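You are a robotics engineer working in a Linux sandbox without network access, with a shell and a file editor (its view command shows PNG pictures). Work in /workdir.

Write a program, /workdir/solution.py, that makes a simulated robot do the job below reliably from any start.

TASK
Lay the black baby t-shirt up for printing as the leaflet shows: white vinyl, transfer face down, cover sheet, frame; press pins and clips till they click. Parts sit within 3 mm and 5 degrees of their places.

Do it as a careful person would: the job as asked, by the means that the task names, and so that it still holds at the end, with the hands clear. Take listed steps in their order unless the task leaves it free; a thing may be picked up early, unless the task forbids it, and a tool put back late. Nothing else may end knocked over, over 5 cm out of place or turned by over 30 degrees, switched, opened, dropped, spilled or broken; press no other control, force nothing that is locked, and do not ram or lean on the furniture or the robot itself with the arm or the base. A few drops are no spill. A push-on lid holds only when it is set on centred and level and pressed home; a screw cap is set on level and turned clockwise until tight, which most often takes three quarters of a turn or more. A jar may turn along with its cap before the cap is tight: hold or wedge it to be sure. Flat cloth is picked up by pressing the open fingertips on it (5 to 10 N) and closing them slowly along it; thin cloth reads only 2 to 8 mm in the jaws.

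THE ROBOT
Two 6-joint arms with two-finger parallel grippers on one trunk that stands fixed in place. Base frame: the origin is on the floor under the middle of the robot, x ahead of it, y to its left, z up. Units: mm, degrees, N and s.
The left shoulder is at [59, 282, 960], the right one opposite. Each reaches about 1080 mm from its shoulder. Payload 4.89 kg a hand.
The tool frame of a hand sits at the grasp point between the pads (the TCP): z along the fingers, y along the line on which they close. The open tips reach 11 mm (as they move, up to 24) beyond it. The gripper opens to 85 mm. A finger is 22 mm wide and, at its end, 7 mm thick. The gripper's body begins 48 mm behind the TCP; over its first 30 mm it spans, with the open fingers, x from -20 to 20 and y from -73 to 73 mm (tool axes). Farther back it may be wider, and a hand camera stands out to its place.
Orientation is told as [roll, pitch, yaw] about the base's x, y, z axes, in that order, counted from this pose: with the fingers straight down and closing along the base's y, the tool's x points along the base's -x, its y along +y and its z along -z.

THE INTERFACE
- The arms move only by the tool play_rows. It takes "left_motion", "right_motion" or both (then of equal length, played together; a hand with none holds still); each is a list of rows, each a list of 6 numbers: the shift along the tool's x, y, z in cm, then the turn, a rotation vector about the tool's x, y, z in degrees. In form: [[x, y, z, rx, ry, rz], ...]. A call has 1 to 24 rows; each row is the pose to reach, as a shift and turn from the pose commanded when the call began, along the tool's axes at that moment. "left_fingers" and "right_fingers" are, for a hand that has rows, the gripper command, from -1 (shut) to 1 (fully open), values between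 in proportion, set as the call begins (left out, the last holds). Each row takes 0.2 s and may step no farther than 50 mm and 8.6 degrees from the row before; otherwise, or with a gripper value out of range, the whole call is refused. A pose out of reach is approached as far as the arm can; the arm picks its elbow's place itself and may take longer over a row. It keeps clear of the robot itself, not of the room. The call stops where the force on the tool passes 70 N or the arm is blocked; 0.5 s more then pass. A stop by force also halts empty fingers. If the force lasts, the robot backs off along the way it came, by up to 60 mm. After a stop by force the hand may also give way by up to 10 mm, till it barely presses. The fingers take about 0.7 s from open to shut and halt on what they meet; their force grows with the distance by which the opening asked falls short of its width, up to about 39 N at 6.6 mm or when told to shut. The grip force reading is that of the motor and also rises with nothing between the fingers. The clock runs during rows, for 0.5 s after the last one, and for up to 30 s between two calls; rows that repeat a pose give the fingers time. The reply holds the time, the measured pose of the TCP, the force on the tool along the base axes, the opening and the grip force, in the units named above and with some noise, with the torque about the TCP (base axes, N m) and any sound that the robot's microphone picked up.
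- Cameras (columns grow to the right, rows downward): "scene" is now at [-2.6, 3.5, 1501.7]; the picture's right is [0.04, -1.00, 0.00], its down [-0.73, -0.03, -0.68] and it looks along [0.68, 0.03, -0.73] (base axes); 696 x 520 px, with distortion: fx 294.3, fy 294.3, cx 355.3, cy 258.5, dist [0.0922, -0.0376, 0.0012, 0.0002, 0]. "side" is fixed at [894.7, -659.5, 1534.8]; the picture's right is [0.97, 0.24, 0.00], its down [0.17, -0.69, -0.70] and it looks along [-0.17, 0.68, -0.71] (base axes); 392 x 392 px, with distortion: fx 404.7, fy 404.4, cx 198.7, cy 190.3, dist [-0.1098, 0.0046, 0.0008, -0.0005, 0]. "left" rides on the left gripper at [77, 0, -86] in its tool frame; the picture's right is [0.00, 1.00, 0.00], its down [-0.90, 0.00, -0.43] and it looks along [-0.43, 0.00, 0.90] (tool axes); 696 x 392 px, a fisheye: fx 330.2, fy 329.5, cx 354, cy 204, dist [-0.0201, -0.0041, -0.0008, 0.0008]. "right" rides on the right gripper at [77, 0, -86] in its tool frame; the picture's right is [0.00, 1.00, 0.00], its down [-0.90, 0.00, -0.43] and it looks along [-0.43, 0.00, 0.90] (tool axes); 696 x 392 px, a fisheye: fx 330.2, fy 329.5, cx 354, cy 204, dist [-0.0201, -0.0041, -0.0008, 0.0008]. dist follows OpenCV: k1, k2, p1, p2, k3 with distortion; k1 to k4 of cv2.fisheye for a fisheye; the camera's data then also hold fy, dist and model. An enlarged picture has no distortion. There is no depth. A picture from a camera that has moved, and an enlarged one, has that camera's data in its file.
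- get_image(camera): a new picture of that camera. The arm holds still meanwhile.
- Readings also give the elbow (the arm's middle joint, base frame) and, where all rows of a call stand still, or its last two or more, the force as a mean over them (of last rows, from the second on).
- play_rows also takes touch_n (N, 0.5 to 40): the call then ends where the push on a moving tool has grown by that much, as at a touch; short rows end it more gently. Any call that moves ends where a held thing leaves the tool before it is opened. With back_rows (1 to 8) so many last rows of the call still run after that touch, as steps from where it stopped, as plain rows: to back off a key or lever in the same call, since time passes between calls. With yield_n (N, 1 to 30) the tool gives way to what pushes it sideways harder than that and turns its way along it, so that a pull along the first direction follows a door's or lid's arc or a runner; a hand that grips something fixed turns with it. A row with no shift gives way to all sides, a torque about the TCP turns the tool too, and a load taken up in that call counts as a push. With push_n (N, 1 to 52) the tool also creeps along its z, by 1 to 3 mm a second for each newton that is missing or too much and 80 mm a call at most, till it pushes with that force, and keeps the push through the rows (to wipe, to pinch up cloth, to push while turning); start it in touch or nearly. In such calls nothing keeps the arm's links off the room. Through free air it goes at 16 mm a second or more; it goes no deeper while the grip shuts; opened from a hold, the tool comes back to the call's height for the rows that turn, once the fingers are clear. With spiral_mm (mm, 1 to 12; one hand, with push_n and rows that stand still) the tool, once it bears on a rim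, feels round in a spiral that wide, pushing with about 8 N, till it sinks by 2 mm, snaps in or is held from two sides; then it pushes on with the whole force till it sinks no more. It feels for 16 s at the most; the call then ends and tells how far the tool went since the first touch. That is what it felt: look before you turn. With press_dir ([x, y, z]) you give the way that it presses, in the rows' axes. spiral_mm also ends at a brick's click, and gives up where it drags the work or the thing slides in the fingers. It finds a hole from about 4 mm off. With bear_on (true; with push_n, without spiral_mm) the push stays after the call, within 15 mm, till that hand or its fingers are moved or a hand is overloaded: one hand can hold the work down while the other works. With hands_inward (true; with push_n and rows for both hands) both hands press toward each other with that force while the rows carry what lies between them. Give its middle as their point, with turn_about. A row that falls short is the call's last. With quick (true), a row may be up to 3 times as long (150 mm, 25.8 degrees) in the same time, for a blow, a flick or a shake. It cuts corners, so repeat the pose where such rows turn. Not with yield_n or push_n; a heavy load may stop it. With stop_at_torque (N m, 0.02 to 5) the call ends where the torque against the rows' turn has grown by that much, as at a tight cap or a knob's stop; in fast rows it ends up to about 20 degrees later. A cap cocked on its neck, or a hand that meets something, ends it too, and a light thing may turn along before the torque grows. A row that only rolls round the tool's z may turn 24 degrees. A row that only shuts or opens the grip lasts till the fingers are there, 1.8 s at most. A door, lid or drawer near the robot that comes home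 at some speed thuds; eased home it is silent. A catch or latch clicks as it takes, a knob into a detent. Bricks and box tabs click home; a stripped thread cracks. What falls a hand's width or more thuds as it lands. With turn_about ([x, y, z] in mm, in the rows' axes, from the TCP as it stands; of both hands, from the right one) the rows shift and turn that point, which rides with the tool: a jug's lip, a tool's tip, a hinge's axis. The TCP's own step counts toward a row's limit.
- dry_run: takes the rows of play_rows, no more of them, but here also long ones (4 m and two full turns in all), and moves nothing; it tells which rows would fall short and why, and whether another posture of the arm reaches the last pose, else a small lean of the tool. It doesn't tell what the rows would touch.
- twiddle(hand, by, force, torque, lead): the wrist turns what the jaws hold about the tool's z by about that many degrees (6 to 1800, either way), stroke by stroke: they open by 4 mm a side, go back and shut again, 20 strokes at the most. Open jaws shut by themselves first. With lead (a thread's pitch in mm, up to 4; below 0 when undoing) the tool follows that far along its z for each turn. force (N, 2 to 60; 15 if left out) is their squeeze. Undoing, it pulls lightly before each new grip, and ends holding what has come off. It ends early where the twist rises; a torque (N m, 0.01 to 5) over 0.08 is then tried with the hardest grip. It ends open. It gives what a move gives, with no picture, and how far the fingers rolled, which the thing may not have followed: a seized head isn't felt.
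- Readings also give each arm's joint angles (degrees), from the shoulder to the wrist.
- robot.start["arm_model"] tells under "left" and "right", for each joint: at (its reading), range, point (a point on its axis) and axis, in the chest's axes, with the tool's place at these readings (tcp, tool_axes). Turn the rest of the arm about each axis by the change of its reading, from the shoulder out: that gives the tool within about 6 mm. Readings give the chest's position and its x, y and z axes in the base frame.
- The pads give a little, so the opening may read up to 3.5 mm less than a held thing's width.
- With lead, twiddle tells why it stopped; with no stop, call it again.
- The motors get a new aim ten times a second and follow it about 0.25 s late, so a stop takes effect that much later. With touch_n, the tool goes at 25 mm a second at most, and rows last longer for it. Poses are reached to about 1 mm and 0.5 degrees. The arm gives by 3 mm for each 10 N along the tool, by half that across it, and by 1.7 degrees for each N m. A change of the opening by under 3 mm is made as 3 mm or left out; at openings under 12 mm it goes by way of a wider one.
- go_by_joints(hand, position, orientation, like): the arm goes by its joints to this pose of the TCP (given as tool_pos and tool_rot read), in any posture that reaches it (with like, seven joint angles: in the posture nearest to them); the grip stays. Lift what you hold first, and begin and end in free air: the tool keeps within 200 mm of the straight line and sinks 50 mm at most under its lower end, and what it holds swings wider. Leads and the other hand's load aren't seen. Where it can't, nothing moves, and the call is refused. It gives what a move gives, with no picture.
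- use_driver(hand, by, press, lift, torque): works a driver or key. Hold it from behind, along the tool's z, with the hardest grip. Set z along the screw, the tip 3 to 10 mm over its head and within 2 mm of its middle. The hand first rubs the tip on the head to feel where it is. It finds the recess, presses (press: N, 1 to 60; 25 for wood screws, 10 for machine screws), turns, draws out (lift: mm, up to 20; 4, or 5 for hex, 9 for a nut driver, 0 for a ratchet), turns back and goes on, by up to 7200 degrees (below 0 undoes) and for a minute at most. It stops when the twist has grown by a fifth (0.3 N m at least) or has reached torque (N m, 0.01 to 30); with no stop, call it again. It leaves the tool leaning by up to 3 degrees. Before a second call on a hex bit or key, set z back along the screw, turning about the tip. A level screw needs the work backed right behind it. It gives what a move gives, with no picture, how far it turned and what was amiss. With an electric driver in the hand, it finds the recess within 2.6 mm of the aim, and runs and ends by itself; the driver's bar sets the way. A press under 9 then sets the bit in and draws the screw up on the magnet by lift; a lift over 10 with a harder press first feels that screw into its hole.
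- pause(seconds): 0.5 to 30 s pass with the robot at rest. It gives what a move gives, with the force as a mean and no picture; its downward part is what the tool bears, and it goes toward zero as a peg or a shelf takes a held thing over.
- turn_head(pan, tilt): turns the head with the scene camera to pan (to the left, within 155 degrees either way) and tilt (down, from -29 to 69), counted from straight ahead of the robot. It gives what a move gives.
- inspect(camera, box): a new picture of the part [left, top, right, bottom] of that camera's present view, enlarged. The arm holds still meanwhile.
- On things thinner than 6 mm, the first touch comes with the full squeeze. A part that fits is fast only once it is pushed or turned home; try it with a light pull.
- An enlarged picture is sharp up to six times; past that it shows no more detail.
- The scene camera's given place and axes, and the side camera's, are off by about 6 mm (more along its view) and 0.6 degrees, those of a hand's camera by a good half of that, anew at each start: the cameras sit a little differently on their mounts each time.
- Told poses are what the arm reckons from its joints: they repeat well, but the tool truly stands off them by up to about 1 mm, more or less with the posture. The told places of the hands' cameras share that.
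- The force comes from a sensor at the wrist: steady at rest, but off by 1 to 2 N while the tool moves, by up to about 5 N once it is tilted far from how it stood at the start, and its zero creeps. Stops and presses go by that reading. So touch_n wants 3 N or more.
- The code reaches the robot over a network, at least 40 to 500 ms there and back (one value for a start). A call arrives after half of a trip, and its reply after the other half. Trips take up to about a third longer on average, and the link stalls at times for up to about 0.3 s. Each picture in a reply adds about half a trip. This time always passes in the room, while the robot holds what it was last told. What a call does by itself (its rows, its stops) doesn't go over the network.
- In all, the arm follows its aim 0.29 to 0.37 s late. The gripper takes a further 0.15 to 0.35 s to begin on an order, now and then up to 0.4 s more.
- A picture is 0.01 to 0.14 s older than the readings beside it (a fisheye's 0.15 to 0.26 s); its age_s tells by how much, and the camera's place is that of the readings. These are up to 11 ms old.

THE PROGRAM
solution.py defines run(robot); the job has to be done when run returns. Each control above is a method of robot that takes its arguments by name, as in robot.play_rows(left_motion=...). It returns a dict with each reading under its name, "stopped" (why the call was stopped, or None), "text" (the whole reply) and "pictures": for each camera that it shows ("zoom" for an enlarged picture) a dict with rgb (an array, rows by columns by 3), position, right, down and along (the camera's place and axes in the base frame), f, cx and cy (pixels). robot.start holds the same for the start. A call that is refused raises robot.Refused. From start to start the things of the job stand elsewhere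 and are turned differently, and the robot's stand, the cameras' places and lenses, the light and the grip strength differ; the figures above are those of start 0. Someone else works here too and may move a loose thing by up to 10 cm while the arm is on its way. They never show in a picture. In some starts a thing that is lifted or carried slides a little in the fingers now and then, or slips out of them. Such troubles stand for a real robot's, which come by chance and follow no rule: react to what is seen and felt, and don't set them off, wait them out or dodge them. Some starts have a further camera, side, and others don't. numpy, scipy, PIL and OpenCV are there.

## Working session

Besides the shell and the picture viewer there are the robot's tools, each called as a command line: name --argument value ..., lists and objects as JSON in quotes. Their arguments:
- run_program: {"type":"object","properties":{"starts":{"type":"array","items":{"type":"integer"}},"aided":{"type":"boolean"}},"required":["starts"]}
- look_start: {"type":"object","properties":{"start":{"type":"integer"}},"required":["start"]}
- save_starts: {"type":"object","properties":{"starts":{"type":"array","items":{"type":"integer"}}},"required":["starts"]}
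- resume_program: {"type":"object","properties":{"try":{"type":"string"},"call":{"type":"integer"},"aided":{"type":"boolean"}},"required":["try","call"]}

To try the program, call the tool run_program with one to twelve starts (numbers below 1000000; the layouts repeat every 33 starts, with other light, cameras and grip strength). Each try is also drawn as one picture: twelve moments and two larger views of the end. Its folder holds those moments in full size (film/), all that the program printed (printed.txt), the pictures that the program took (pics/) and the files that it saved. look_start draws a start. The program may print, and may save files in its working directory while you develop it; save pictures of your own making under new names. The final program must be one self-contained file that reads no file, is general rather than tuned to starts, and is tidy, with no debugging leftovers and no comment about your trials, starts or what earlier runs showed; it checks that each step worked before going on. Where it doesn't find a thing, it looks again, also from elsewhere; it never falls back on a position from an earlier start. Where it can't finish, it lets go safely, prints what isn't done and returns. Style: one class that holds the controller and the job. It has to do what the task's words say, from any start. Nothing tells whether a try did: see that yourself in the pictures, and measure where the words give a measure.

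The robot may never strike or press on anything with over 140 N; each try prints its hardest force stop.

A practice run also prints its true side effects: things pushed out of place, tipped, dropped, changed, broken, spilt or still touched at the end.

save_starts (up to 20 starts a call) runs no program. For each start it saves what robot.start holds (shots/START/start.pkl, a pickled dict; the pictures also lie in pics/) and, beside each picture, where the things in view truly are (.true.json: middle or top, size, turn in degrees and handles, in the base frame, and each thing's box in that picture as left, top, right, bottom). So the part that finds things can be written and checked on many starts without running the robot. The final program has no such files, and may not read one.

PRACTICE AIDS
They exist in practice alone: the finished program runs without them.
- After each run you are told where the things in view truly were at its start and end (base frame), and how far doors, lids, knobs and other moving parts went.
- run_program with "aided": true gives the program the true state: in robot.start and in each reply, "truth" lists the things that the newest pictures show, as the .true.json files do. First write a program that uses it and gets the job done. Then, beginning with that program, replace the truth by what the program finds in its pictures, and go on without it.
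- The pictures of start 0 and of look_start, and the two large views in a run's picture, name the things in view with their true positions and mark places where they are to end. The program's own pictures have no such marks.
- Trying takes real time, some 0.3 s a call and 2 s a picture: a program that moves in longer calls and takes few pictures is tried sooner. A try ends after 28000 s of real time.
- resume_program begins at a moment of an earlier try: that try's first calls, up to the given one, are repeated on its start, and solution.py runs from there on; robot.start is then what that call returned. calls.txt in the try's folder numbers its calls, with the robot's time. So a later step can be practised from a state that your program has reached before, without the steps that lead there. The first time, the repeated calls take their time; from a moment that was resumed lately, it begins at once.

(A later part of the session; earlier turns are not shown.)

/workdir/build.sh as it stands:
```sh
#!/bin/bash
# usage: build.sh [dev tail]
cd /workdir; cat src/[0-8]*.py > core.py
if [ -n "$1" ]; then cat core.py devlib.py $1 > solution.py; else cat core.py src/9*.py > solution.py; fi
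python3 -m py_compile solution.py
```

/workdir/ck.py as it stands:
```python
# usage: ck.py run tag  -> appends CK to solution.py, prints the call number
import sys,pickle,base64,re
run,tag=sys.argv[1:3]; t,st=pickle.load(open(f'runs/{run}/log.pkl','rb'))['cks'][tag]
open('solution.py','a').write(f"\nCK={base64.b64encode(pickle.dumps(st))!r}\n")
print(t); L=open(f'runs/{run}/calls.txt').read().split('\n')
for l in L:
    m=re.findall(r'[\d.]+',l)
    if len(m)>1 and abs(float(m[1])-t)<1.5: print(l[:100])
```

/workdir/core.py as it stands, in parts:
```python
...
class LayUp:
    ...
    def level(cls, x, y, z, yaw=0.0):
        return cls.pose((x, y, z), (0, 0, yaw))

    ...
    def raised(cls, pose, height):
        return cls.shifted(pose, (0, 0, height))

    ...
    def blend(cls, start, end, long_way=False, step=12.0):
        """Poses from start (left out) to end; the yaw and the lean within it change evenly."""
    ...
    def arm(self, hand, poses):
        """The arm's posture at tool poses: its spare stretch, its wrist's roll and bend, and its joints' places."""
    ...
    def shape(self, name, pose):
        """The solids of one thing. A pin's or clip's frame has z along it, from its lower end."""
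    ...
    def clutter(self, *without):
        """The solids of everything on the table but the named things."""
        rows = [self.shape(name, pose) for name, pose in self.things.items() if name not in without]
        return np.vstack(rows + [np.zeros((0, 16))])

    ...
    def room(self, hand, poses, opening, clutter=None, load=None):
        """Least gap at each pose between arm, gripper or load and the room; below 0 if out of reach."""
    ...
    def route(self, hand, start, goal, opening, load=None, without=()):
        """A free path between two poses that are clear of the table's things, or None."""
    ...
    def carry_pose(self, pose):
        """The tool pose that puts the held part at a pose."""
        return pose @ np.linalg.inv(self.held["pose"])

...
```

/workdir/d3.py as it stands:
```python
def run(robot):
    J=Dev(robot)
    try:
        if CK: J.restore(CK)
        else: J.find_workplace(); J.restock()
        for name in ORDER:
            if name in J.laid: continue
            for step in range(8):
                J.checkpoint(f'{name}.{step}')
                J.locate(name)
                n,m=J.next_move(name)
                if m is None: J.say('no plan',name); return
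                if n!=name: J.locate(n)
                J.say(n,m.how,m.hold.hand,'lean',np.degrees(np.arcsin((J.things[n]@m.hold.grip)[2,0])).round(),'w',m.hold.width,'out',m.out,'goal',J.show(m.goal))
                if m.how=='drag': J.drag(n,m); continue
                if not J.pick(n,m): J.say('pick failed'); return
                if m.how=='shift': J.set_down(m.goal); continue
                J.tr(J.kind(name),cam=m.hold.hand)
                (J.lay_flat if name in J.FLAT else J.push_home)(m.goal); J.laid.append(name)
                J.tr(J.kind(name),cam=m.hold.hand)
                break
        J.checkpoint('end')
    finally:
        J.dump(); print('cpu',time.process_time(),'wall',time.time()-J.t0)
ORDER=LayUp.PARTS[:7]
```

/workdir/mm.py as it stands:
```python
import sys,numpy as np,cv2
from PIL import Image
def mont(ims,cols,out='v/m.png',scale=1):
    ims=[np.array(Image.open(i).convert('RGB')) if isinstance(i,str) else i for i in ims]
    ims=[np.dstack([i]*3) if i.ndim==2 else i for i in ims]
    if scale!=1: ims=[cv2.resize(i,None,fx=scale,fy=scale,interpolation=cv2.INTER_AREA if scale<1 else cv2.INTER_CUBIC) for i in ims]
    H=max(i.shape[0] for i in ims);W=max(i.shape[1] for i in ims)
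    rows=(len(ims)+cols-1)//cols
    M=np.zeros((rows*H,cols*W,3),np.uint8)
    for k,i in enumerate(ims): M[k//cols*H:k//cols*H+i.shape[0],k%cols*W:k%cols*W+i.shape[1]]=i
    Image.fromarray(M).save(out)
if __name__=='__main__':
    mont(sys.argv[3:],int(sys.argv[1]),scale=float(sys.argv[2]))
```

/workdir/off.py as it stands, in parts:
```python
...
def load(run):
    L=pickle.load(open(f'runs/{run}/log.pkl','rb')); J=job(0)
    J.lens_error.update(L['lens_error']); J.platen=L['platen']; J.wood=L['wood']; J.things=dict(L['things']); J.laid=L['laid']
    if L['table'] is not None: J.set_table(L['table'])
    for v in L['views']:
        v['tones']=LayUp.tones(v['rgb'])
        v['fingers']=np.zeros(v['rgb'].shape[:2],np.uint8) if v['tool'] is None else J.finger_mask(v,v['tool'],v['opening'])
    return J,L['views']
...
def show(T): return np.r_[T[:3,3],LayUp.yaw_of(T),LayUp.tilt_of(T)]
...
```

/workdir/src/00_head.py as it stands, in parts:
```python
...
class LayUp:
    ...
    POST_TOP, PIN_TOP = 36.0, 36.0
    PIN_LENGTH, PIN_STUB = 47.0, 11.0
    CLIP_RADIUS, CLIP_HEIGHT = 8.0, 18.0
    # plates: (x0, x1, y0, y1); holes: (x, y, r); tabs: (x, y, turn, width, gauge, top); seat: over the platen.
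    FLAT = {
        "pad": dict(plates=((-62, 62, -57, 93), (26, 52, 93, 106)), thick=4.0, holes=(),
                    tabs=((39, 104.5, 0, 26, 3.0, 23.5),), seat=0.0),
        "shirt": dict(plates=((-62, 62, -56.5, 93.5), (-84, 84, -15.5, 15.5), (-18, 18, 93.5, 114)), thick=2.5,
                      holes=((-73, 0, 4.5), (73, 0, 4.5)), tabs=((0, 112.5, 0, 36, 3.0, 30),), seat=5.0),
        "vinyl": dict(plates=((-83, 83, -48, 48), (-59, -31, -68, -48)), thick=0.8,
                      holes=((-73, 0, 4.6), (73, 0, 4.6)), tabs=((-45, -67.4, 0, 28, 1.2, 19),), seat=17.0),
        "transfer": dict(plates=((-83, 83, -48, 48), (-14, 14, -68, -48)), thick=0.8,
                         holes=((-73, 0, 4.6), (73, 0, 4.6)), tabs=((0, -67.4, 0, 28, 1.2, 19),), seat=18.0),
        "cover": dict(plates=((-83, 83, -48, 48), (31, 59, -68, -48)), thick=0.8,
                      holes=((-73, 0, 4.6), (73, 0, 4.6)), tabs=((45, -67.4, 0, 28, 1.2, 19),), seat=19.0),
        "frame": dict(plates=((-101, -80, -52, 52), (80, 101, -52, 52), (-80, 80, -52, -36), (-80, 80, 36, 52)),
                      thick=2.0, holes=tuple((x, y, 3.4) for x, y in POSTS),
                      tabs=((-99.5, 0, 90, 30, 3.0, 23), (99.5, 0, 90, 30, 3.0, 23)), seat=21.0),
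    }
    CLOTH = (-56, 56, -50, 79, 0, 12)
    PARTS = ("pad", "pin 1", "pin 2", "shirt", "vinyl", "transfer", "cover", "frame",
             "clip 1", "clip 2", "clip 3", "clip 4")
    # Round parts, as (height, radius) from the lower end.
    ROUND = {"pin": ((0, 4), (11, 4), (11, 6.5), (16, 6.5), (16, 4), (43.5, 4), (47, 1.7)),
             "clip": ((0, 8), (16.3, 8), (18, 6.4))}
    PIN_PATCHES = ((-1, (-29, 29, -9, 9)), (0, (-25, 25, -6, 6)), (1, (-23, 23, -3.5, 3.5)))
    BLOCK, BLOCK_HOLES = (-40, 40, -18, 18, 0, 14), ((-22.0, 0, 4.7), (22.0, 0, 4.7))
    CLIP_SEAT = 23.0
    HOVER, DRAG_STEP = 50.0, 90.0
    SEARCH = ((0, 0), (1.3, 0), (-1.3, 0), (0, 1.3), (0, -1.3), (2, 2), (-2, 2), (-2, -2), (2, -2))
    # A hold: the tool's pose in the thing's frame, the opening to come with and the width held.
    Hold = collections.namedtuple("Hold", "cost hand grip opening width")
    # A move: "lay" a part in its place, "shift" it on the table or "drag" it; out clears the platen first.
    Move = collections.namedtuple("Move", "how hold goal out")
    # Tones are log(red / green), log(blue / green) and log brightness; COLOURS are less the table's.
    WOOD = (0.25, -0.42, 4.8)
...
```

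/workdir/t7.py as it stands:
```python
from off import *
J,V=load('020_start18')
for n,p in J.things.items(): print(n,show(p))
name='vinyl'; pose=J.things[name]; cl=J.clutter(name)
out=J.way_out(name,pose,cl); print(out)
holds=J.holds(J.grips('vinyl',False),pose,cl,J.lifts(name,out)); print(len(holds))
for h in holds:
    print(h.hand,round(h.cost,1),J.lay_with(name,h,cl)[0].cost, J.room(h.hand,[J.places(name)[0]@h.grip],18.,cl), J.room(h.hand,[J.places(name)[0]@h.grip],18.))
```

```bash
cd /workdir && sed -i 's/seat=5.0)/seat=7.5)/; s/seat=17.0/seat=20.0/; s/seat=18.0/seat=21.0/; s/seat=19.0/seat=22.0/; s/23)), seat=21.0/23)), seat=23.0/; s/CLIP_SEAT = 23.0/CLIP_SEAT = 25.0/' src/00_head.py && grep -n "seat=\|CLIP_SEAT" src/00_head.py && sed -i 's/ORDER=LayUp.PARTS\[:7\]/ORDER=LayUp.PARTS[:8]/' d3.py && ./build.sh d3.py && python3 ck.py 020_start18 vinyl.0; python3 t7.py | tail -22 | head -5
```

```text
51:                    tabs=((39, 104.5, 0, 26, 3.0, 23.5),), seat=0.0),
53:                      holes=((-73, 0, 4.5), (73, 0, 4.5)), tabs=((0, 112.5, 0, 36, 3.0, 30),), seat=7.5),
55:                      holes=((-73, 0, 4.6), (73, 0, 4.6)), tabs=((-45, -67.4, 0, 28, 1.2, 19),), seat=20.0),
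57:                         holes=((-73, 0, 4.6), (73, 0, 4.6)), tabs=((0, -67.4, 0, 28, 1.2, 19),), seat=21.0),
59:                      holes=((-73, 0, 4.6), (73, 0, 4.6)), tabs=((45, -67.4, 0, 28, 1.2, 19),), seat=22.0),
62:                      tabs=((-99.5, 0, 90, 30, 3.0, 23), (99.5, 0, 90, 30, 3.0, 23)), seat=23.0),
72:    CLIP_SEAT = 25.0
557.3
268 557.3 s play_rows
269 557.5 s inspect
270 558.1 s get_image
right 2.0 7.947558558241015 [3.38] [77.11]
right 2.0 7.947558558241017 [3.38] [77.11]
right 3.8 9.880670553334156 [3.52] [77.24]
right 3.8 9.880670553334156 [3.52] [77.24]
right 4.0 9.900838741332528 [3.64] [77.24]
```

resume_program --try "020_start18" --call 270 --aided true

```text
start 18: the program ran to its end; ended at 734 s after 100 calls; force stops 0; side effects: none; picture: runs/021_start18/film.png
truly, at the start (base frame, mm): silicone pad middle [783.0, 159.0, 732.0], turned -90.0 degrees; black baby t-shirt middle [988.0, 144.0, 735.0], turned -92.0 degrees; white vinyl sheet middle [836.0, -322.0, 729.0], turned -88.0 degrees; sunrise transfer card middle [980.0, -322.0, 729.0], turned -91.0 degrees; brown cover sheet middle [689.0, -321.0, 729.0], turned -95.0 degrees; hold-down frame middle [959.0, -96.0, 732.0], turned -76.0 degrees; register pin middle [674.0, -10.0, 726.0], turned 69.0 degrees; register pin middle [611.0, -197.0, 726.0], turned -145.0 degrees; push clip middle [823.0, 33.0, 729.0], turned -54.0 degrees; push clip middle [626.0, -62.0, 729.0], turned -124.0 degrees; push clip middle [849.0, -212.0, 729.0], turned 63.0 degrees; push clip middle [686.0, 42.0, 729.0], turned -9.0 degrees; microfibre cloth middle [782.0, 452.0, 903.0], its own corners [[658.0, 322.0, 903.0], [902.0, 326.0, 904.0], [900.0,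 573.0, 903.0], [657.0, 569.0, 904.0]], 100% lying open; pin block middle [650.0, 115.0, 727.0], turned -90.0 degrees; sponge middle [960.0, 340.0, 916.0]; grooved post middle [900.0, -532.0, 802.0], turned -90.0 degrees
truly, at the end (base frame, mm): silicone pad middle [806.0, -101.0, 755.0], turned -90.0 degrees; black baby t-shirt middle [810.0, -101.0, 764.0], turned -90.0 degrees; white vinyl sheet middle [772.0, -101.0, 771.0], turned -90.0 degrees; sunrise transfer card middle [773.0, -101.0, 772.0], turned -90.0 degrees; brown cover sheet middle [773.0, -101.0, 773.0], turned -90.0 degrees; hold-down frame middle [782.0, -100.0, 777.0], turned -90.0 degrees; register pin middle [782.0, -173.0, 756.0], turned -91.0 degrees; register pin middle [782.0, -27.0, 756.0], turned -138.0 degrees; push clip middle [823.0, 33.0, 729.0], turned -54.0 degrees; push clip middle [626.0, -62.0, 729.0], turned -124.0 degrees; push clip middle [686.0, 42.0, 729.0], turned -9.0 degrees; pin block middle [650.0, 115.0, 727.0], turned -90.0 degrees; sponge middle [960.0, 340.0, 916.0]; microfibre cloth middle [782.0, 452.0, 903.0], its own corners [[658.0, 322.0, 903.0], [902.0, 326.0, 904.0], [900.0, 573.0, 903.0], [657.0, 569.0, 904.0]], 100% lying open; leaflet middle [1126.0, -210.0, 865.0], turned -90.0 degrees
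1 -0.13  0.01 -0.    0.   -0.01]
[42 t=633] hold 1.0 [-0.03 -0.04  0.11 -0.07 -0.2  -0.03]
[42 t=633] platen 0.76 [-0.33 -0.01  0.01  0.    0.    0.03]
[44 t=640]    >> stopped in row 21 (right hand): TOUCH
[44 t=640] laid True [-0.03  0.58 19.93  0.3  -0.24 -0.04] [ 0.  -0.6  0.2]
[47 t=644] rests 0.81 [ 0.48  0.95 20.74  0.32 -0.3   0.03]
[48 t=644] truth [('transfer', [773.0, -101.0, 772.0], -90.0, 0, [763.0, 782.0])]
[48 t=644] == cover.0
[50 t=648] cover lay right lean -0.0 w 1.2 out [0. 0. 0.] goal [782.85 -99.3  764.   -90.04   0.  ]
[52 t=652] remeasure cover 0.93 [-0.51  0.29 -0.14 -0.   -0.    0.05]
[54 t=659] down False [ 0.2  -0.2   0.01] [ 0.6 -0.3  0.5]
[55 t=660] width 0.8 34.5 [ 0.5 -0.2  0.4]
[57 t=664] lifted 0.8 [ 0.2  0.1 -0.4] [-0.03, 0.07, -0.02]
[58 t=664] hold 0.97 [ 0.01  0.05  0.69 -0.04 -0.18 -0.2 ]
[59 t=664] truth [('cover', [689.0, -321.0, 810.0], -95.0, 0, [800.0, 820.0])]
[61 t=668] hold 0.98 [ 0.01  0.06 -0.08 -0.03  0.04  0.07]
[61 t=668] platen 0.98 [-0.36  0.1   0.04 -0.    0.    0.06]
[63 t=671] hold 0.96 [ 0.05  0.03  0.03  0.1  -0.   -0.03]
[63 t=671] platen 0.65 [-0.31  0.06 -0.03 -0.    0.    0.02]
[67 t=680]    >> stopped in row 19 (right hand): TOUCH
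[67 t=680] laid True [ 0.39  0.78 21.74  0.13 -0.05 -0.07] [-0.9 -0.8  1. ]
[70 t=684] rests 0.84 [ 0.49  0.62 21.6   0.08 -0.26 -0.1 ]
[71 t=684] truth [('cover', [773.0, -101.0, 773.0], -90.0, 0, [764.0, 783.0])]
[71 t=684] == frame.0
[73 t=689] frame lay right lean -24.0 w 3.0 out [10.  0.  0.] goal [782.85 -99.3  765.    89.96   0.  ]
[75 t=693] remeasure frame 0.72 [-0.44 -0.18  0.34  0.    0.    0.14]
[81 t=706] down False [ 0.01 -0.24 -0.4 ] [ 0.7 -0.5  0.4]
[82 t=708] width 2.7 36.7 [ 0.2 -0.7  0.3]
[86 t=715] lifted 2.7 [ 0.4 -1.1 -1.4] [0.24, 0.04, 0.07]
[87 t=715] hold 0.72 [ 0.27 -0.01 -0.63  0.4  -0.1  -0.07]
[88 t=715] truth [('frame', [970.0, -97.0, 811.0], -76.0, 1, [798.0, 824.0])]
[90 t=718] hold 0.83 [-0.84 -0.02 -0.22  0.11 -0.52  0.49]
[90 t=718] platen 0.91 [ 0.52 -0.59 -0.05  0.   -0.    0.06]
[92 t=720] hold 0.8 [ 0.13 -0.01  0.22 -0.05 -0.2  -0.03]
[92 t=720] platen 0.76 [ 0.4  -0.46 -0.05  0.    0.    0.05]
[96 t=730]    >> stopped in row 18 (right hand): TOUCH
[96 t=730] laid True [ -0.03   0.03  23.77  -0.28  -0.36 179.87] [-0.4  0.2  1.2]
[99 t=733] rests 0.8 [ -0.45  -0.09  23.26   0.34   0.06 179.93]
[100 t=733] truth [('frame', [782.0, -100.0, 777.0], -90.0, 0, [765.0, 789.0])]
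[100 t=733] == end
cpu 6.051560312 wall 197.38449573516846
```

```bash
cd /workdir && head -42 runs/021_start18/printed.txt; ls runs/021_start18 runs/021_start18/film
```

```text
[0 t=558] == vinyl.0
[2 t=562] vinyl lay right lean -0.0 w 1.2 out [0. 0. 0.] goal [782.85 -99.3  762.   -90.04   0.  ]
[4 t=566] remeasure vinyl 0.87 [-0.6   0.01 -0.01  0.   -0.    0.04]
[8 t=576] down False [ 0.21 -0.22 -0.07] [ 0.1 -0.1  0.6]
[9 t=577] width 0.8 34.5 [ 0.5 -0.1  0.8]
[11 t=581] lifted 0.8 [ 0.4 -0.3 -0.6] [0.06, 0.09, -0.03]
[12 t=581] hold 1.0 [-0.36  0.01 -0.12 -0.38 -0.47  0.05]
[13 t=581] truth [('vinyl', [836.0, -322.0, 810.0], -88.0, 0, [800.0, 819.0])]
[15 t=585] hold 1.0 [-0.23 -0.   -0.17  0.29  0.37  0.13]
[15 t=585] platen 0.92 [ 0.49  0.3  -0.02 -0.   -0.    0.04]
[17 t=587] hold 0.97 [-0.05  0.   -0.16  0.07 -0.01  0.06]
[17 t=587] platen 0.98 [ 0.47  0.2  -0.22 -0.   -0.    0.06]
[21 t=597]    >> stopped in row 20 (right hand): TOUCH
[21 t=597] laid True [-0.77 -0.27 20.18  0.28 -0.11  0.25] [0.1 0.1 0.9]
[24 t=600] rests 0.82 [-0.15 -0.25 20.93 -0.06 -0.3   0.12]
[25 t=600] truth [('vinyl', [772.0, -101.0, 771.0], -90.0, 0, [762.0, 781.0])]
[25 t=600] == transfer.0
[27 t=606] transfer lay right lean 0.0 w 1.2 out [0. 0. 0.] goal [782.85 -99.3  763.   -90.04   0.  ]
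[29 t=611] remeasure transfer 0.9 [-0.74  0.64  0.01 -0.   -0.    0.1 ]
[33 t=621] down False [ 0.26 -0.07 -0.34] [ 0.4  0.3 -0.1]
[34 t=622] width 0.8 34.0 [ 0.4  0.6 -0.2]
[36 t=626] lifted 0.8 [ 0.5 -0.8  0.1] [0.12, 0.07, 0.0]
[37 t=626] hold 0.89 [-0.89 -0.04 -0.64  0.74  0.05  0.24]
[38 t=626] truth [('transfer', [980.0, -321.0, 809.0], -91.0, 0, [800.0, 819.0])]
[40 t=631] hold 0.99 [ 0.01 -0.04 -0.1   0.03 -0.09 -0.26]
[40 t=631] platen 0.96 [-0.21 -0.13  0.01 -0.    0.   -0.01]
[42 t=633] hold 1.0 [-0.03 -0.04  0.11 -0.07 -0.2  -0.03]
[42 t=633] platen 0.76 [-0.33 -0.01  0.01  0.    0.    0.03]
[44 t=640]    >> stopped in row 21 (right hand): TOUCH
[44 t=640] laid True [-0.03  0.58 19.93  0.3  -0.24 -0.04] [ 0.  -0.6  0.2]
[47 t=644] rests 0.81 [ 0.48  0.95 20.74  0.32 -0.3   0.03]
[48 t=644] truth [('transfer', [773.0, -101.0, 772.0], -90.0, 0, [763.0, 782.0])]
[48 t=644] == cover.0
[50 t=648] cover lay right lean -0.0 w 1.2 out [0. 0. 0.] goal [782.85 -99.3  764.   -90.04   0.  ]
[52 t=652] remeasure cover 0.93 [-0.51  0.29 -0.14 -0.   -0.    0.05]
[54 t=659] down False [ 0.2  -0.2   0.01] [ 0.6 -0.3  0.5]
[55 t=660] width 0.8 34.5 [ 0.5 -0.2  0.4]
[57 t=664] lifted 0.8 [ 0.2  0.1 -0.4] [-0.03, 0.07, -0.02]
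[58 t=664] hold 0.97 [ 0.01  0.05  0.69 -0.04 -0.18 -0.2 ]
[59 t=664] truth [('cover', [689.0, -321.0, 810.0], -95.0, 0, [800.0, 820.0])]
[61 t=668] hold 0.98 [ 0.01  0.06 -0.08 -0.03  0.04  0.07]
[61 t=668] platen 0.98 [-0.36  0.1   0.04 -0.    0.    0.06]
runs/021_start18:
calls.txt
film
film.png
log.pkl
pics
printed.txt
solution.py

runs/021_start18/film:
00_448s.png
01_472s.png
02_498s.png
03_527s.png
04_555s.png
05_585s.png
06_585s.png
07_616s.png
08_649s.png
09_684s.png
10_720s.png
11_734s.png
```

View /workdir/runs/021_start18/film.png

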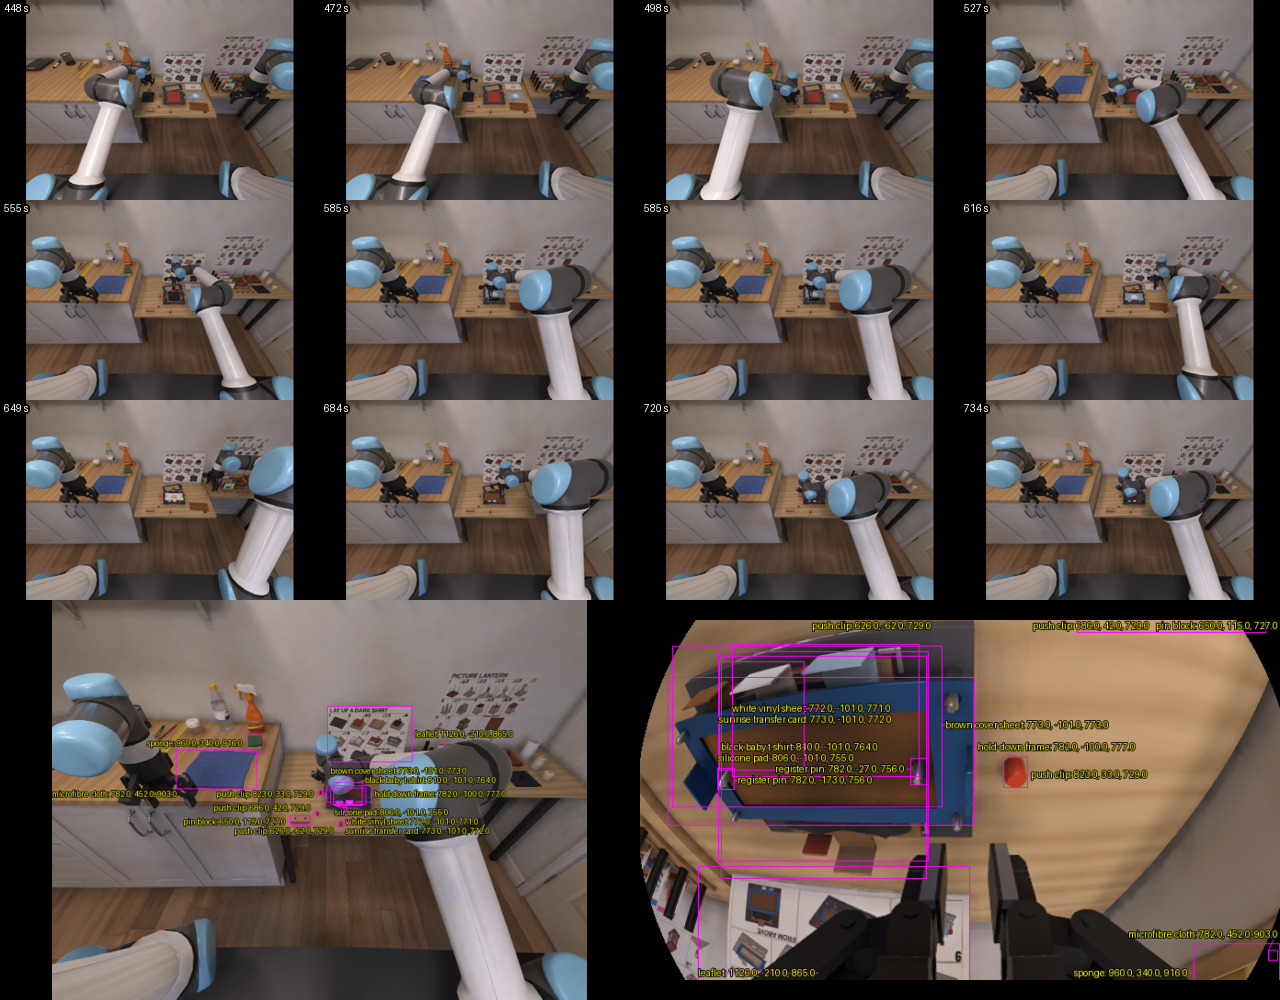

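```bash
cd /workdir && sed -i 's/ORDER=LayUp.PARTS\[:8\]/ORDER=LayUp.PARTS/' d3.py && ./build.sh d3.py && python3 ck.py 021_start18 end
```

```text
733.2
368 733.2 s play_rows
369 733.5 s inspect
370 733.9 s get_image
```

resume_program --try "021_start18" --call 370 --aided true

```text
start 18: the program crashed; ended at 906 s after 91 calls; force stops 0; side effects: lay clip2 is still touched; picture: runs/022_start18/film.png
truly, at the start (base frame, mm): silicone pad middle [783.0, 159.0, 732.0], turned -90.0 degrees; black baby t-shirt middle [988.0, 144.0, 735.0], turned -92.0 degrees; white vinyl sheet middle [836.0, -322.0, 729.0], turned -88.0 degrees; sunrise transfer card middle [980.0, -322.0, 729.0], turned -91.0 degrees; brown cover sheet middle [689.0, -321.0, 729.0], turned -95.0 degrees; hold-down frame middle [959.0, -96.0, 732.0], turned -76.0 degrees; register pin middle [674.0, -10.0, 726.0], turned 69.0 degrees; register pin middle [611.0, -197.0, 726.0], turned -145.0 degrees; push clip middle [823.0, 33.0, 729.0], turned -54.0 degrees; push clip middle [626.0, -62.0, 729.0], turned -124.0 degrees; push clip middle [849.0, -212.0, 729.0], turned 63.0 degrees; push clip middle [686.0, 42.0, 729.0], turned -9.0 degrees; microfibre cloth middle [782.0, 452.0, 903.0], its own corners [[658.0, 322.0, 903.0], [902.0, 326.0, 904.0], [900.0, 573.0, 903.0], [657.0, 569.0, 904.0]], 100% lying open; pin block middle [650.0, 115.0, 727.0], turned -90.0 degrees; sponge middle [960.0, 340.0, 916.0]; grooved post middle [900.0, -532.0, 802.0], turned -90.0 degrees
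truly, at the end (base frame, mm): silicone pad middle [806.0, -101.0, 755.0], turned -90.0 degrees; black baby t-shirt middle [810.0, -101.0, 764.0], turned -90.0 degrees; white vinyl sheet middle [772.0, -101.0, 771.0], turned -90.0 degrees; sunrise transfer card middle [773.0, -101.0, 772.0], turned -90.0 degrees; brown cover sheet middle [773.0, -101.0, 773.0], turned -90.0 degrees; hold-down frame middle [782.0, -100.0, 777.0], turned -90.0 degrees; register pin middle [782.0, -173.0, 756.0], turned -91.0 degrees; register pin middle [782.0, -27.0, 756.0], turned -138.0 degrees; push clip middle [739.0, -8.0, 778.0], turned -128.0 degrees; push clip middle [626.0, -62.0, 729.0], turned -124.0 degrees; push clip middle [849.0, -212.0, 779.0], turned 63.0 degrees; push clip middle [825.0, -192.0, 778.0], turned -54.0 degrees; leaflet middle [1126.0, -210.0, 865.0], turned -90.0 degrees; grooved post middle [900.0, -532.0, 802.0], turned -90.0 degrees; grooved post middle [962.0, -532.0, 802.0], turned -90.0 degrees; peg board middle [993.0, -532.0, 757.0], turned -90.0 degrees
measure clip 2 1.0 [-2.01 -1.43  0.01  0.    0.   -0.  ]
[49 t=838] down False [-0.11  0.1  -1.02] [0.9 0.4 0.6]
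[50 t=840] width 15.9 41.9 [0.9 0.2 0.8]
[52 t=843] lifted 15.9 [1.  0.3 0.7] [-0.05, 0.13, -0.01]
[54 t=843] truth [('clip', [739.0, -8.0, 778.0], -128.0, 0, [769.0, 787.0]), ('clip', [626.0, -62.0, 729.0], -124.0, 0, [720.0, 738.0]), ('clip', [849.0, -212.0, 729.0], 63.0, 0, [720.0, 738.0]), ('clip', [686.0, 42.0, 778.0], -9.0, 0, [769.0, 787.0])]
[63 t=861]    >> stopped in row 14 (right hand): TOUCH
[63 t=861]    push 1.2 4.7 15.9
[64 t=863]    push 4.6 4.7 15.9
[65 t=864]    push 8.8 4.6 15.9
[66 t=865]    push 12.2 4.5 15.9
[67 t=867]    push 15.9 4.5 15.9
[68 t=868]    push 19.8 4.4 15.9
[69 t=870]    >> heard: snap
[69 t=870]    push 21.7 3.8 15.9
[69 t=870] pushed True [-0.35  0.24  1.81  0.22  0.01 -0.12] 15.9
[76 t=878] truth [('clip', [739.0, -8.0, 778.0], -128.0, 0, [769.0, 787.0]), ('clip', [626.0, -62.0, 729.0], -124.0, 0, [720.0, 738.0]), ('clip', [849.0, -212.0, 729.0], 63.0, 0, [720.0, 738.0]), ('clip', [825.0, -192.0, 778.0], -54.0, 0, [769.0, 787.0])]
[76 t=878] == clip 3.0
[78 t=881] clip 3 lay right lean -10.0 w 16.0 out [0. 0. 0.] goal [ 739.79 -191.27  767.    -45.04    0.  ]
[81 t=890] remeasure clip 3 1.0 [-0.32  0.48  0.01 -0.    0.   -0.  ]
[86 t=900] down False [ 0.3  -0.36  0.63] [-0.3  0.6  1.1]
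[87 t=902] width 15.9 41.8 [-0.4  0.7  1.1]
[89 t=906] lifted 15.9 [-0.3  0.3  0. ] [-0.06, -0.04, 0.0]
[91 t=906] truth [('clip', [739.0, -8.0, 778.0], -128.0, 0, [769.0, 787.0]), ('clip', [626.0, -62.0, 729.0], -124.0, 0, [720.0, 738.0]), ('clip', [849.0, -212.0, 779.0], 63.0, 0, [770.0, 788.0]), ('clip', [825.0, -192.0, 778.0], -54.0, 0, [769.0, 787.0])]
cpu 8.947979298 wall 182.97833347320557
Traceback (most recent call last):
  File "solution.py", line 1726, in run
    (J.lay_flat if name in J.FLAT else J.push_home)(m.goal); J.laid.append(name)
    ~~~~~~~~~~~~~~~~~~~~~~~~~~~~~~~~~~~~~~~~~~~~~~~^^^^^^^^
  File "solution.py", line 1618, in push_home
    self.travel(hand, self.raised(tool, self.HOVER + 10))
    ~~~~~~~~~~~^^^^^^^^^^^^^^^^^^^^^^^^^^^^^^^^^^^^^^^^^^
  File "solution.py", line 477, in travel
    raise RuntimeError(f"no free way for the {hand} hand")
RuntimeError: no free way for the right hand
```

```bash
cd /workdir && head -40 runs/022_start18/printed.txt | cut -c1-220; cat > t7.py <<'E'
from off import *
J,V=load('022_start18')
for n,p in J.things.items(): print(n,show(p))
ims=[v['rgb'] for v in V if 'push_home' in v['tag']]
print(len(ims)); mont([cv2.resize(i,(420,420*i.shape[0]//i.shape[1])) for i in ims],3)
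E
python3 t7.py
```

```text
[0 t=734] == clip 1.0
[2 t=738] clip 1 lay left lean -0.0 w 16.0 out [0. 0. 0.] goal [739.91  -7.27 767.   -75.04   0.  ]
[7 t=758] remeasure clip 1 1.0 [ 0.71  2.34  0.02 -0.   -0.    0.  ]
[10 t=767] down False [-0.43 -0.22  0.07] [ 0.5  0.8 -0.1]
[11 t=768] width 15.9 41.9 [0.6 0.8 0.3]
[13 t=772] lifted 15.9 [ 0.7  0.2 -0.6] [-0.03, 0.08, 0.01]
[15 t=772] truth [('clip', [824.0, 33.0, 780.0], -54.0, 0, [771.0, 789.0]), ('clip', [626.0, -62.0, 729.0], -124.0, 0, [720.0, 738.0]), ('clip', [849.0, -212.0, 729.0], 63.0, 0, [720.0, 738.0]), ('clip', [686.0, 42.0, 72
[22 t=785]    >> stopped in row 15 (left hand): TOUCH
[22 t=785]    push 1.1 5.0 15.9
[23 t=787]    push 4.0 5.0 15.9
[24 t=788]    push 7.7 4.9 15.9
[25 t=790]    push 11.8 4.9 15.9
[26 t=791]    push 15.5 4.9 15.9
[27 t=792]    push 19.7 4.8 15.9
[28 t=794]    push 23.4 4.8 15.9
[29 t=795]    push 26.7 4.7 15.9
[30 t=797]    push 29.0 3.9 15.9
[31 t=798]    >> heard: snap
[31 t=798]    push 28.6 1.6 15.9
[31 t=798] pushed True [-0.1   0.05 -0.38  0.51  0.01  0.24] 15.9
[39 t=808] truth [('clip', [739.0, -8.0, 778.0], -128.0, 0, [769.0, 787.0]), ('clip', [626.0, -62.0, 729.0], -124.0, 0, [720.0, 738.0]), ('clip', [849.0, -212.0, 729.0], 63.0, 0, [720.0, 738.0]), ('clip', [686.0, 42.0, 7
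[39 t=808] == clip 2.0
[41 t=811] clip 2 lay right lean 0.0 w 16.0 out [0. 0. 0.] goal [ 825.79 -191.33  767.    -45.04    0.  ]
[46 t=830] remeasure clip 2 1.0 [-2.01 -1.43  0.01  0.    0.   -0.  ]
[49 t=838] down False [-0.11  0.1  -1.02] [0.9 0.4 0.6]
[50 t=840] width 15.9 41.9 [0.9 0.2 0.8]
[52 t=843] lifted 15.9 [1.  0.3 0.7] [-0.05, 0.13, -0.01]
[54 t=843] truth [('clip', [739.0, -8.0, 778.0], -128.0, 0, [769.0, 787.0]), ('clip', [626.0, -62.0, 729.0], -124.0, 0, [720.0, 738.0]), ('clip', [849.0, -212.0, 729.0], 63.0, 0, [720.0, 738.0]), ('clip', [686.0, 42.0, 7
[63 t=861]    >> stopped in row 14 (right hand): TOUCH
[63 t=861]    push 1.2 4.7 15.9
[64 t=863]    push 4.6 4.7 15.9
[65 t=864]    push 8.8 4.6 15.9
[66 t=865]    push 12.2 4.5 15.9
[67 t=867]    push 15.9 4.5 15.9
[68 t=868]    push 19.8 4.4 15.9
[69 t=870]    >> heard: snap
[69 t=870]    push 21.7 3.8 15.9
[69 t=870] pushed True [-0.35  0.24  1.81  0.22  0.01 -0.12] 15.9
[76 t=878] truth [('clip', [739.0, -8.0, 778.0], -128.0, 0, [769.0, 787.0]), ('clip', [626.0, -62.0, 729.0], -124.0, 0, [720.0, 738.0]), ('clip', [849.0, -212.0, 729.0], 63.0, 0, [720.0, 738.0]), ('clip', [825.0, -192.0,
[76 t=878] == clip 3.0
platen [782.85 -99.3  742.   -90.04   0.  ]
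clip 4 [626.02 -61.3  720.     0.     0.  ]
block [649.04 115.54 720.   -89.97   0.  ]
pad [ 781.36 -100.98  744.96  -89.92    0.43]
pin 1 [ 781.18 -173.93  731.6    89.92    0.  ]
pin 2 [782.9  -26.3  731.    44.96   0.  ]
shirt [ 781.44 -100.33  750.58  -89.95    0.79]
vinyl [ 781.23 -101.25  763.31  -89.9     0.31]
transfer [ 782.21 -101.08  763.35  -90.03    0.44]
cover [ 781.96 -101.12  764.17  -90.16    0.27]
frame [ 780.72 -100.88  765.8    89.91    0.22]
clip 1 [739.91  -7.27 767.   -75.04   0.  ]
clip 2 [ 824.15 -192.99  767.6   -45.08    0.  ]
4
```

View /workdir/v/m.png

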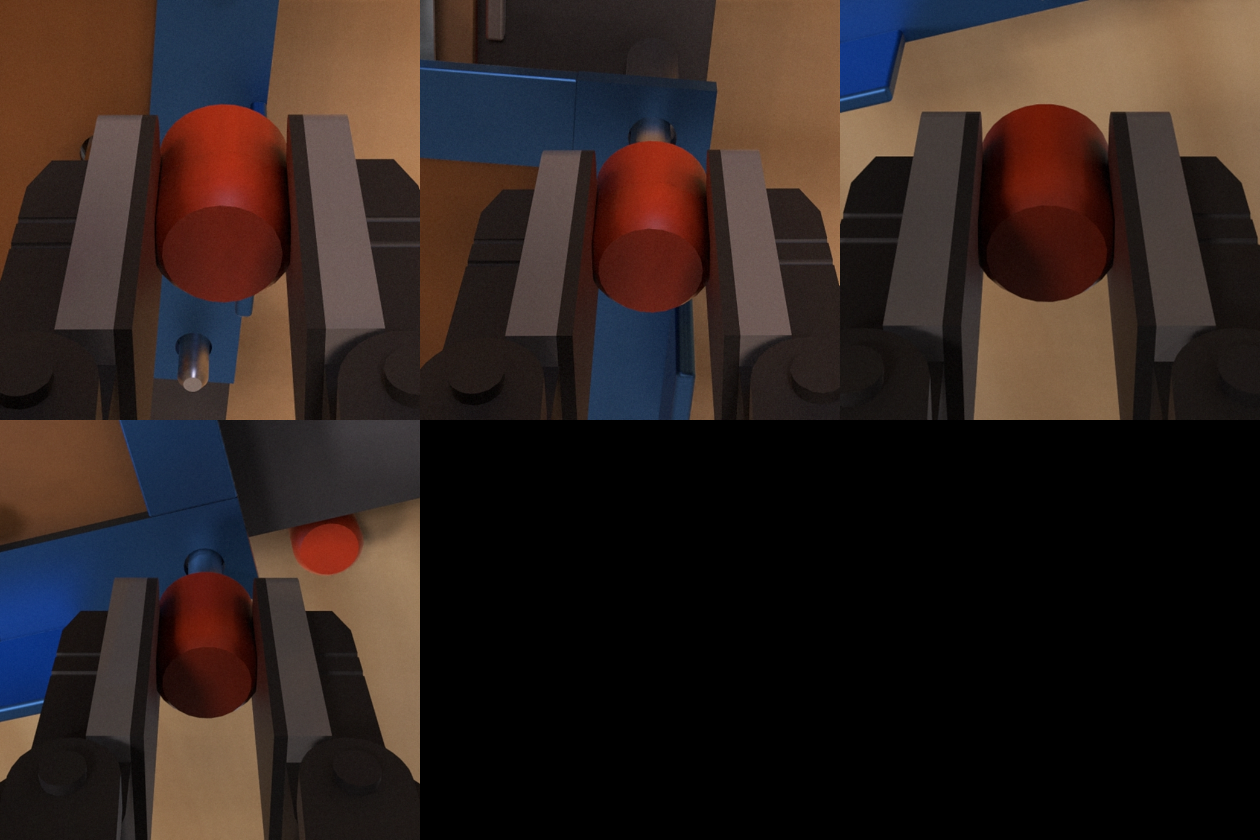

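```bash
cd /workdir && cat > t7.py <<'E'
from off import *
J,V=load('022_start18')
v=V[-1]; J.held=v['held']; hand='right'; start=v['tool']
goal=J.level(739.79,-191.27,767,-45.04)
goal=J.platen[hand]@np.linalg.inv(J.things['platen'])@goal
tool=J.raised(J.carry_pose(goal),60)
print(show(start@J.DOWN),show(tool@J.DOWN))
print(J.room(hand,[start,tool],15.9,J.clutter(),J.load()), J.arm(hand,np.array([start,tool]))[:3])
E
python3 t7.py
```

```text
[ 848.1  -219.6   801.     90.39   10.2 ] [ 733.61 -197.38  858.09   45.31   10.2 ]
[ 6.83 46.89] (array([114.23, 238.93]), array([88.65, 39.72]), array([0.98, 0.99]))
```

```bash
cd /workdir && cat >> t7.py <<'E'
path=J.blend(start,tool); print(J.room(hand,path,15.9,J.clutter(),J.load()))
path=J.blend(start,J.raised(start,57)); print(J.room(hand,path,15.9,J.clutter(),J.load()))
print(J.route(hand,start,tool,15.9,J.load()))
E
python3 t7.py
```

```text
[ 848.1  -219.6   801.     90.39   10.2 ] [ 733.61 -197.38  858.09   45.31   10.2 ]
[ 6.83 46.89] (array([114.23, 238.93]), array([88.65, 39.72]), array([0.98, 0.99]))
[ 0.97  1.83  2.15  7.63  7.67 10.65 15.39 20.13 24.91 30.81 38.36 46.89]
[ 8.55 17.6  27.78 37.04 47.11]
None
```

```bash
cd /workdir && grep -h "left_width\|right_width" runs/0*/printed.txt | head; grep -l "left the\|slip" runs/*/printed.txt; grep -h ">>" runs/*/printed.txt | sed 's/^\[[^]]*\] *//; s/[0-9.]\+/N/g' | sort | uniq -c | sort -rn | head -20; cat runs/022_start18/calls.txt | wc -l; for r in runs/*; do echo $r $(stat -c %y $r/solution.py | cut -c12-19) $(stat -c %y $r/film.png | cut -c12-19) $(wc -l < $r/calls.txt); done; du -sh runs; df -h . | tail -1
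```

```text
{'stopped': None, 'text': 'time: 0.0\nleft_tool_pos: [573.1, 283.5, 1025.4]\nleft_tool_rot: [0.1, 0.2, 0.1]\nleft_wrist_force: [0.0, 0.0, 0.0]\nleft_wrist_torque: [0.0, 0.0, 0.0]\nleft_width: 85.2\nleft_grip_force: 0.1\nleft_joint angles: [0.3, 5.4, 0.0, 101.7, 106.9, 90.1, 0.4]\nleft_elbow: [100.0, 413.0, 1382.9]\nright_tool_pos: [525.2, -195.1, 1075.0]\nright_tool_rot: [0.0, 0.0, 0.0]\nright_wrist_force: [0.0, 0.0, 0.0]\nright_wrist_torque: [0.0, 0.0, 0.0]\nright_width: 85.2\nright_grip_force: 0.0\nright_joint angles: [10.7, 1.7, 0.0, 98.2, 99.9, 89.9, 10.7]\nright_elbow: [70.9, -411.1, 1384.9]\nchest position: [0.0, -0.1, 960.1]\nchest axes: [[1.0, 0.0, 0.0], [0.0, 1.0, 0.0], [0.0, 0.0, 1.0]]\nhead pan, tilt: [2.4, 47.1]', 'time': 0.0, 'left_tool_pos': [573.1, 283.5, 1025.4], 'left_tool_rot': [0.1, 0.2, 0.1], 'left_wrist_force': [0.0, 0.0, 0.0], 'left_wrist_torque': [0.0, 0.0, 0.0], 'left_width': 85.2, 'left_grip_force': 0.1, 'left_joint angles': [0.3, 5.4, 0.0, 101.7, 106.9, 90.1, 0.4], 'left_elbow': [100.0, 413.0, 1382.9], 'right_tool_pos': [525.2, -195.1, 1075.0], 'right_tool_rot': [0.0, 0.0, 0.0], 'right_wrist_force': [0.0, 0.0, 0.0], 'right_wrist_torque': [0.0, 0.0, 0.0], 'right_width': 85.2, 'right_grip_force': 0.0, 'right_joint angles': [10.7, 1.7, 0.0, 98.2, 99.9, 89.9, 10.7], 'right_elbow': [70.9, -411.1, 1384.9], 'chest position': [0.0, -0.1, 960.1], 'chest axes': [[1.0, 0.0, 0.0], [0.0, 1.0, 0.0], [0.0, 0.0, 1.0]], 'head pan, tilt': [2.4, 47.1], 'truth': [{'name': 'silicone pad', 'centre': [731.0, 258.0, 732.0], 'size': [124.0, 163.0, 24.0], 'yaw': -9.0, 'tilt': 0, 'foot_top_z': [720.0, 744.0]}, {'name': 'black baby t-shirt', 'centre': [980.0, 287.0, 735.0], 'size': [168.0, 171.0, 30.0], 'yaw': -165.0, 'tilt': 0, 'foot_top_z': [720.0, 750.0]},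 {'name': 'white vinyl sheet', 'centre': [789.0, -183.0, 729.0], 'size': [166.0, 116.0, 19.0], 'yaw': -85.0, 'tilt': 0, 'foot_top_z': [720.0, 739.0]}, {'name': 'sunrise transfer card', 'centre': [930.0, -172.0, 729.0], 'size': [166.0, 116.0, 19.0], 'yaw': -91.0, 'tilt': 0, 'foot_top_z': [720.0, 739.0]}, {'name': 'brown cover sheet', 'centre': [636.0, -187.0, 729.0], 'size': [166.0, 116.0, 19.0], 'yaw': 79.0, 'tilt': 0, 'foot_top_z': [720.0, 739.0]}, {'name': 'hold-down frame', 'centre': [925.0, 63.0, 732.0], 'size': [202.0, 104.0, 24.0], 'yaw': -90.0, 'tilt': 0, 'foot_top_z': [720.0, 744.0]}, {'name': 'register pin', 'centre': [636.0, 46.0, 726.0], 'size': [13.0, 13.0, 47.0], 'yaw': 170.0, 'tilt': 95, 'foot_top_z': [717.0, 734.0]}, {'name': 'register pin', 'centre': [624.0, 153.0, 726.0], 'size': [13.0, 13.0, 47.0], 'yaw': 83.0, 'tilt': 95, 'foot_top_z': [717.0, 734.0]}, {'name': 'push clip', 'centre': [774.0, -61.0, 729.0], 'size': [16.0, 16.0, 18.0], 'yaw': 2.0, 'tilt': 0, 'foot_top_z': [720.0, 738.0]}, {'name': 'push clip', 'centre': [609.0, -1.0, 729.0], 'size': [16.0, 16.0, 18.0], 'yaw': 150.0, 'tilt': 0, 'foot_top_z': [720.0, 738.0]}, {'name': 'push clip', 'centre': [594.0, 103.0, 729.0], 'size': [16.0, 16.0, 18.0], 'yaw': -92.0, 'tilt': 0, 'foot_top_z': [720.0, 738.0]}, {'name': 'push clip', 'centre': [846.0, 104.0, 729.0], 'size': [16.0, 16.0, 18.0], 'yaw': 1.0, 'tilt': 0, 'foot_top_z': [720.0, 738.0]}, {'name': 'pin block', 'centre': [600.0, 265.0, 727.0], 'size': [80.0, 36.0, 14.0], 'yaw': -90.0, 'tilt': 0, 'foot_top_z': [720.0, 734.0]}, {'name': 'microfibre cloth', 'centre': [732.0, 602.0, 903.0], 'corners': [[850.0, 723.0, 903.0], [607.0, 719.0, 904.0], [608.0, 472.0, 903.0], [852.0, 476.0, 904.0]], 'top_z': 905.0, 'own_corners': [[608.0, 472.0, 903.0], [852.0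, 476.0, 904.0], [850.0, 723.0, 903.0], [607.0, 719.0, 904.0]], 'lies_open': 1.0}, {'name': 'sponge', 'centre': [910.0, 490.0, 916.0], 'corners': [[948.0, 529.0, 903.0], [860.0, 510.0, 903.0], [872.0, 451.0, 903.0], [960.0, 470.0, 929.0]], 'top_z': 932.0}], 'pictures': ['scene', 'right', 'left', 'side'], 'arm_model': {'left': {'at': [0.33, 5.4, 0.0, 101.69, 106.9, 90.11, 0.39], 'range': [[-170.0, 170.0], [-95.0, 112.0], [0.0, 0.0], [2.0, 164.0], [-66.0, 273.0], [-170.0, 170.0], [-175.0, 175.0]], 'point': [[60.0, 420.0, 0.0], [59.2, 282.0, 0.0], [59.2, 282.0, 0.0], [99.9, 412.8, 423.1], [474.6, 410.6, 307.9], [473.9, 283.6, 307.9], [573.6, 283.3, 207.6]], 'axis': [[0.0, 0.0, -1.0], [0.0057, 1.0, 0.0], [0.0, 0.0, 0.0], [0.0057, 1.0, 0.0], [-0.0057, -1.0, 0.0], [1.0, -0.0057, -0.0034], [0.0034, -0.0019, 1.0]], 'slides': [False, False, False, False, False, False, False], 'tcp': [573.1, 283.5, 65.5], 'tool_axes': [[-1.0, -0.001, 0.0034], [-0.001, 1.0, 0.0019], [-0.0034, 0.0019, -1.0]]}, 'right': {'at': [10.73, 1.72, 0.0, 98.21, 99.91, 89.95, 10.71], 'range': [[-170.0, 170.0], [-95.0, 112.0], [0.0, 0.0], [2.0, 164.0], [-66.0, 273.0], [-170.0, 170.0], [-175.0, 175.0]], 'point': [[60.0, -420.0, 0.0], [34.3, -284.4, 0.0], [34.3, -284.4, 0.0], [71.2, -410.7, 424.8], [450.6, -338.9, 357.2], [427.0, -214.1, 357.2], [525.2, -195.4, 257.2]], 'axis': [[0.0, 0.0, 1.0], [-0.1861, 0.9825, 0.0], [0.0, 0.0, 0.0], [-0.1861, 0.9825, 0.0], [0.1861, -0.9825, 0.0], [-0.9825, -0.1861, 0.0003], [-0.0005, 0.0008, -1.0]], 'slides': [False, False, False, False, False, False, False], 'tcp': [525.1, -195.3, 115.1], 'tool_axes': [[-1.0, -0.0002, 0.0005], [-0.0002, 1.0, 0.0008], [-0.0005, 0.0008, -1.0]]}}}
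left_width: 85.2
right_width: 85.2
['stopped', 'text', 'time', 'left_tool_pos', 'left_tool_rot', 'left_wrist_force', 'left_wrist_torque', 'left_width', 'left_grip_force', 'left_joint angles', 'left_elbow', 'right_tool_pos', 'right_tool_rot', 'right_wrist_force', 'right_wrist_torque', 'right_width', 'right_grip_force', 'right_joint angles', 'right_elbow', "right joints allow a turn about the tool's z of", 'chest position', 'chest axes', 'head pan, tilt', 'pictures']
     19 >> stopped in row N (right hand): TOUCH
     14 >> stopped in row N (left hand): TOUCH
      6 >> hardest press of base, trunk or arm so far: N N | stops so far: N
      5 >> heard: snap
      3 >> the left forearm leant on something, up to N N | hardest press of base, trunk or arm so far: N N | stops so far: N
      1 >> the right tool went since the first touch: [N, -N, -N] | heard: snap | stopped in row N (right hand): it sank and bears again, or is held from two sides; the commanded pose is now the measured one
      1 >> the left forearm leant on something, up to N N | hardest press of base, trunk or arm so far: N N | stops so far: N | stopped in row N (left hand): the arm was blocked (forearm on something outside); the commanded pose is now the measured one
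      1 >> stopped in row N (right hand): the force on the tool changed by as much as was asked; the commanded pose now lies on the row's line, as far along as the tool got
      1 >> stopped in row N (left hand): the force on the tool changed by as much as was asked; the commanded pose now lies on the row's line, as far along as the tool got
      1 >> heard: pop
461
runs/002_start0 03:03:58 00:00:00 10
runs/003_start0 03:06:35 00:00:00 25
runs/004_start0 03:08:22 00:00:00 151
runs/005_start0 03:13:57 00:00:00 63
runs/006_start0 03:23:59 00:00:00 69
runs/006_start3 03:23:59 00:00:00 21
runs/006_start7 03:24:00 00:00:00 14
runs/007_start1 03:28:25 00:00:00 69
runs/007_start12 03:28:25 00:00:00 69
runs/007_start15 03:28:38 00:00:00 69
runs/007_start18 03:28:25 00:00:00 70
runs/007_start3 03:28:38 00:00:00 70
runs/007_start7 03:28:25 00:00:00 69
runs/008_start12 03:38:33 00:00:00 155
runs/009_start18 03:56:30 00:00:00 94
runs/010_start18 04:01:04 00:00:00 79
runs/011_start18 04:05:52 00:00:00 133
runs/012_start18 04:09:08 00:00:00 143
runs/013_start18 04:11:53 00:00:00 123
runs/014_start18 04:14:02 00:00:00 152
runs/015_start18 04:18:19 00:00:00 165
runs/016_start18 04:21:20 00:00:00 203
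runs/017_start18 04:26:02 00:00:00 167
runs/018_start18 04:27:09 00:00:00 224
runs/019_start18 04:29:32 00:00:00 226
runs/020_start18 04:39:21 00:00:00 272
runs/021_start18 04:42:42 00:00:00 370
runs/022_start18 04:48:36 00:00:00 461
934M	runs
/dev/vda        252G  2.4G   79G   3% /
```

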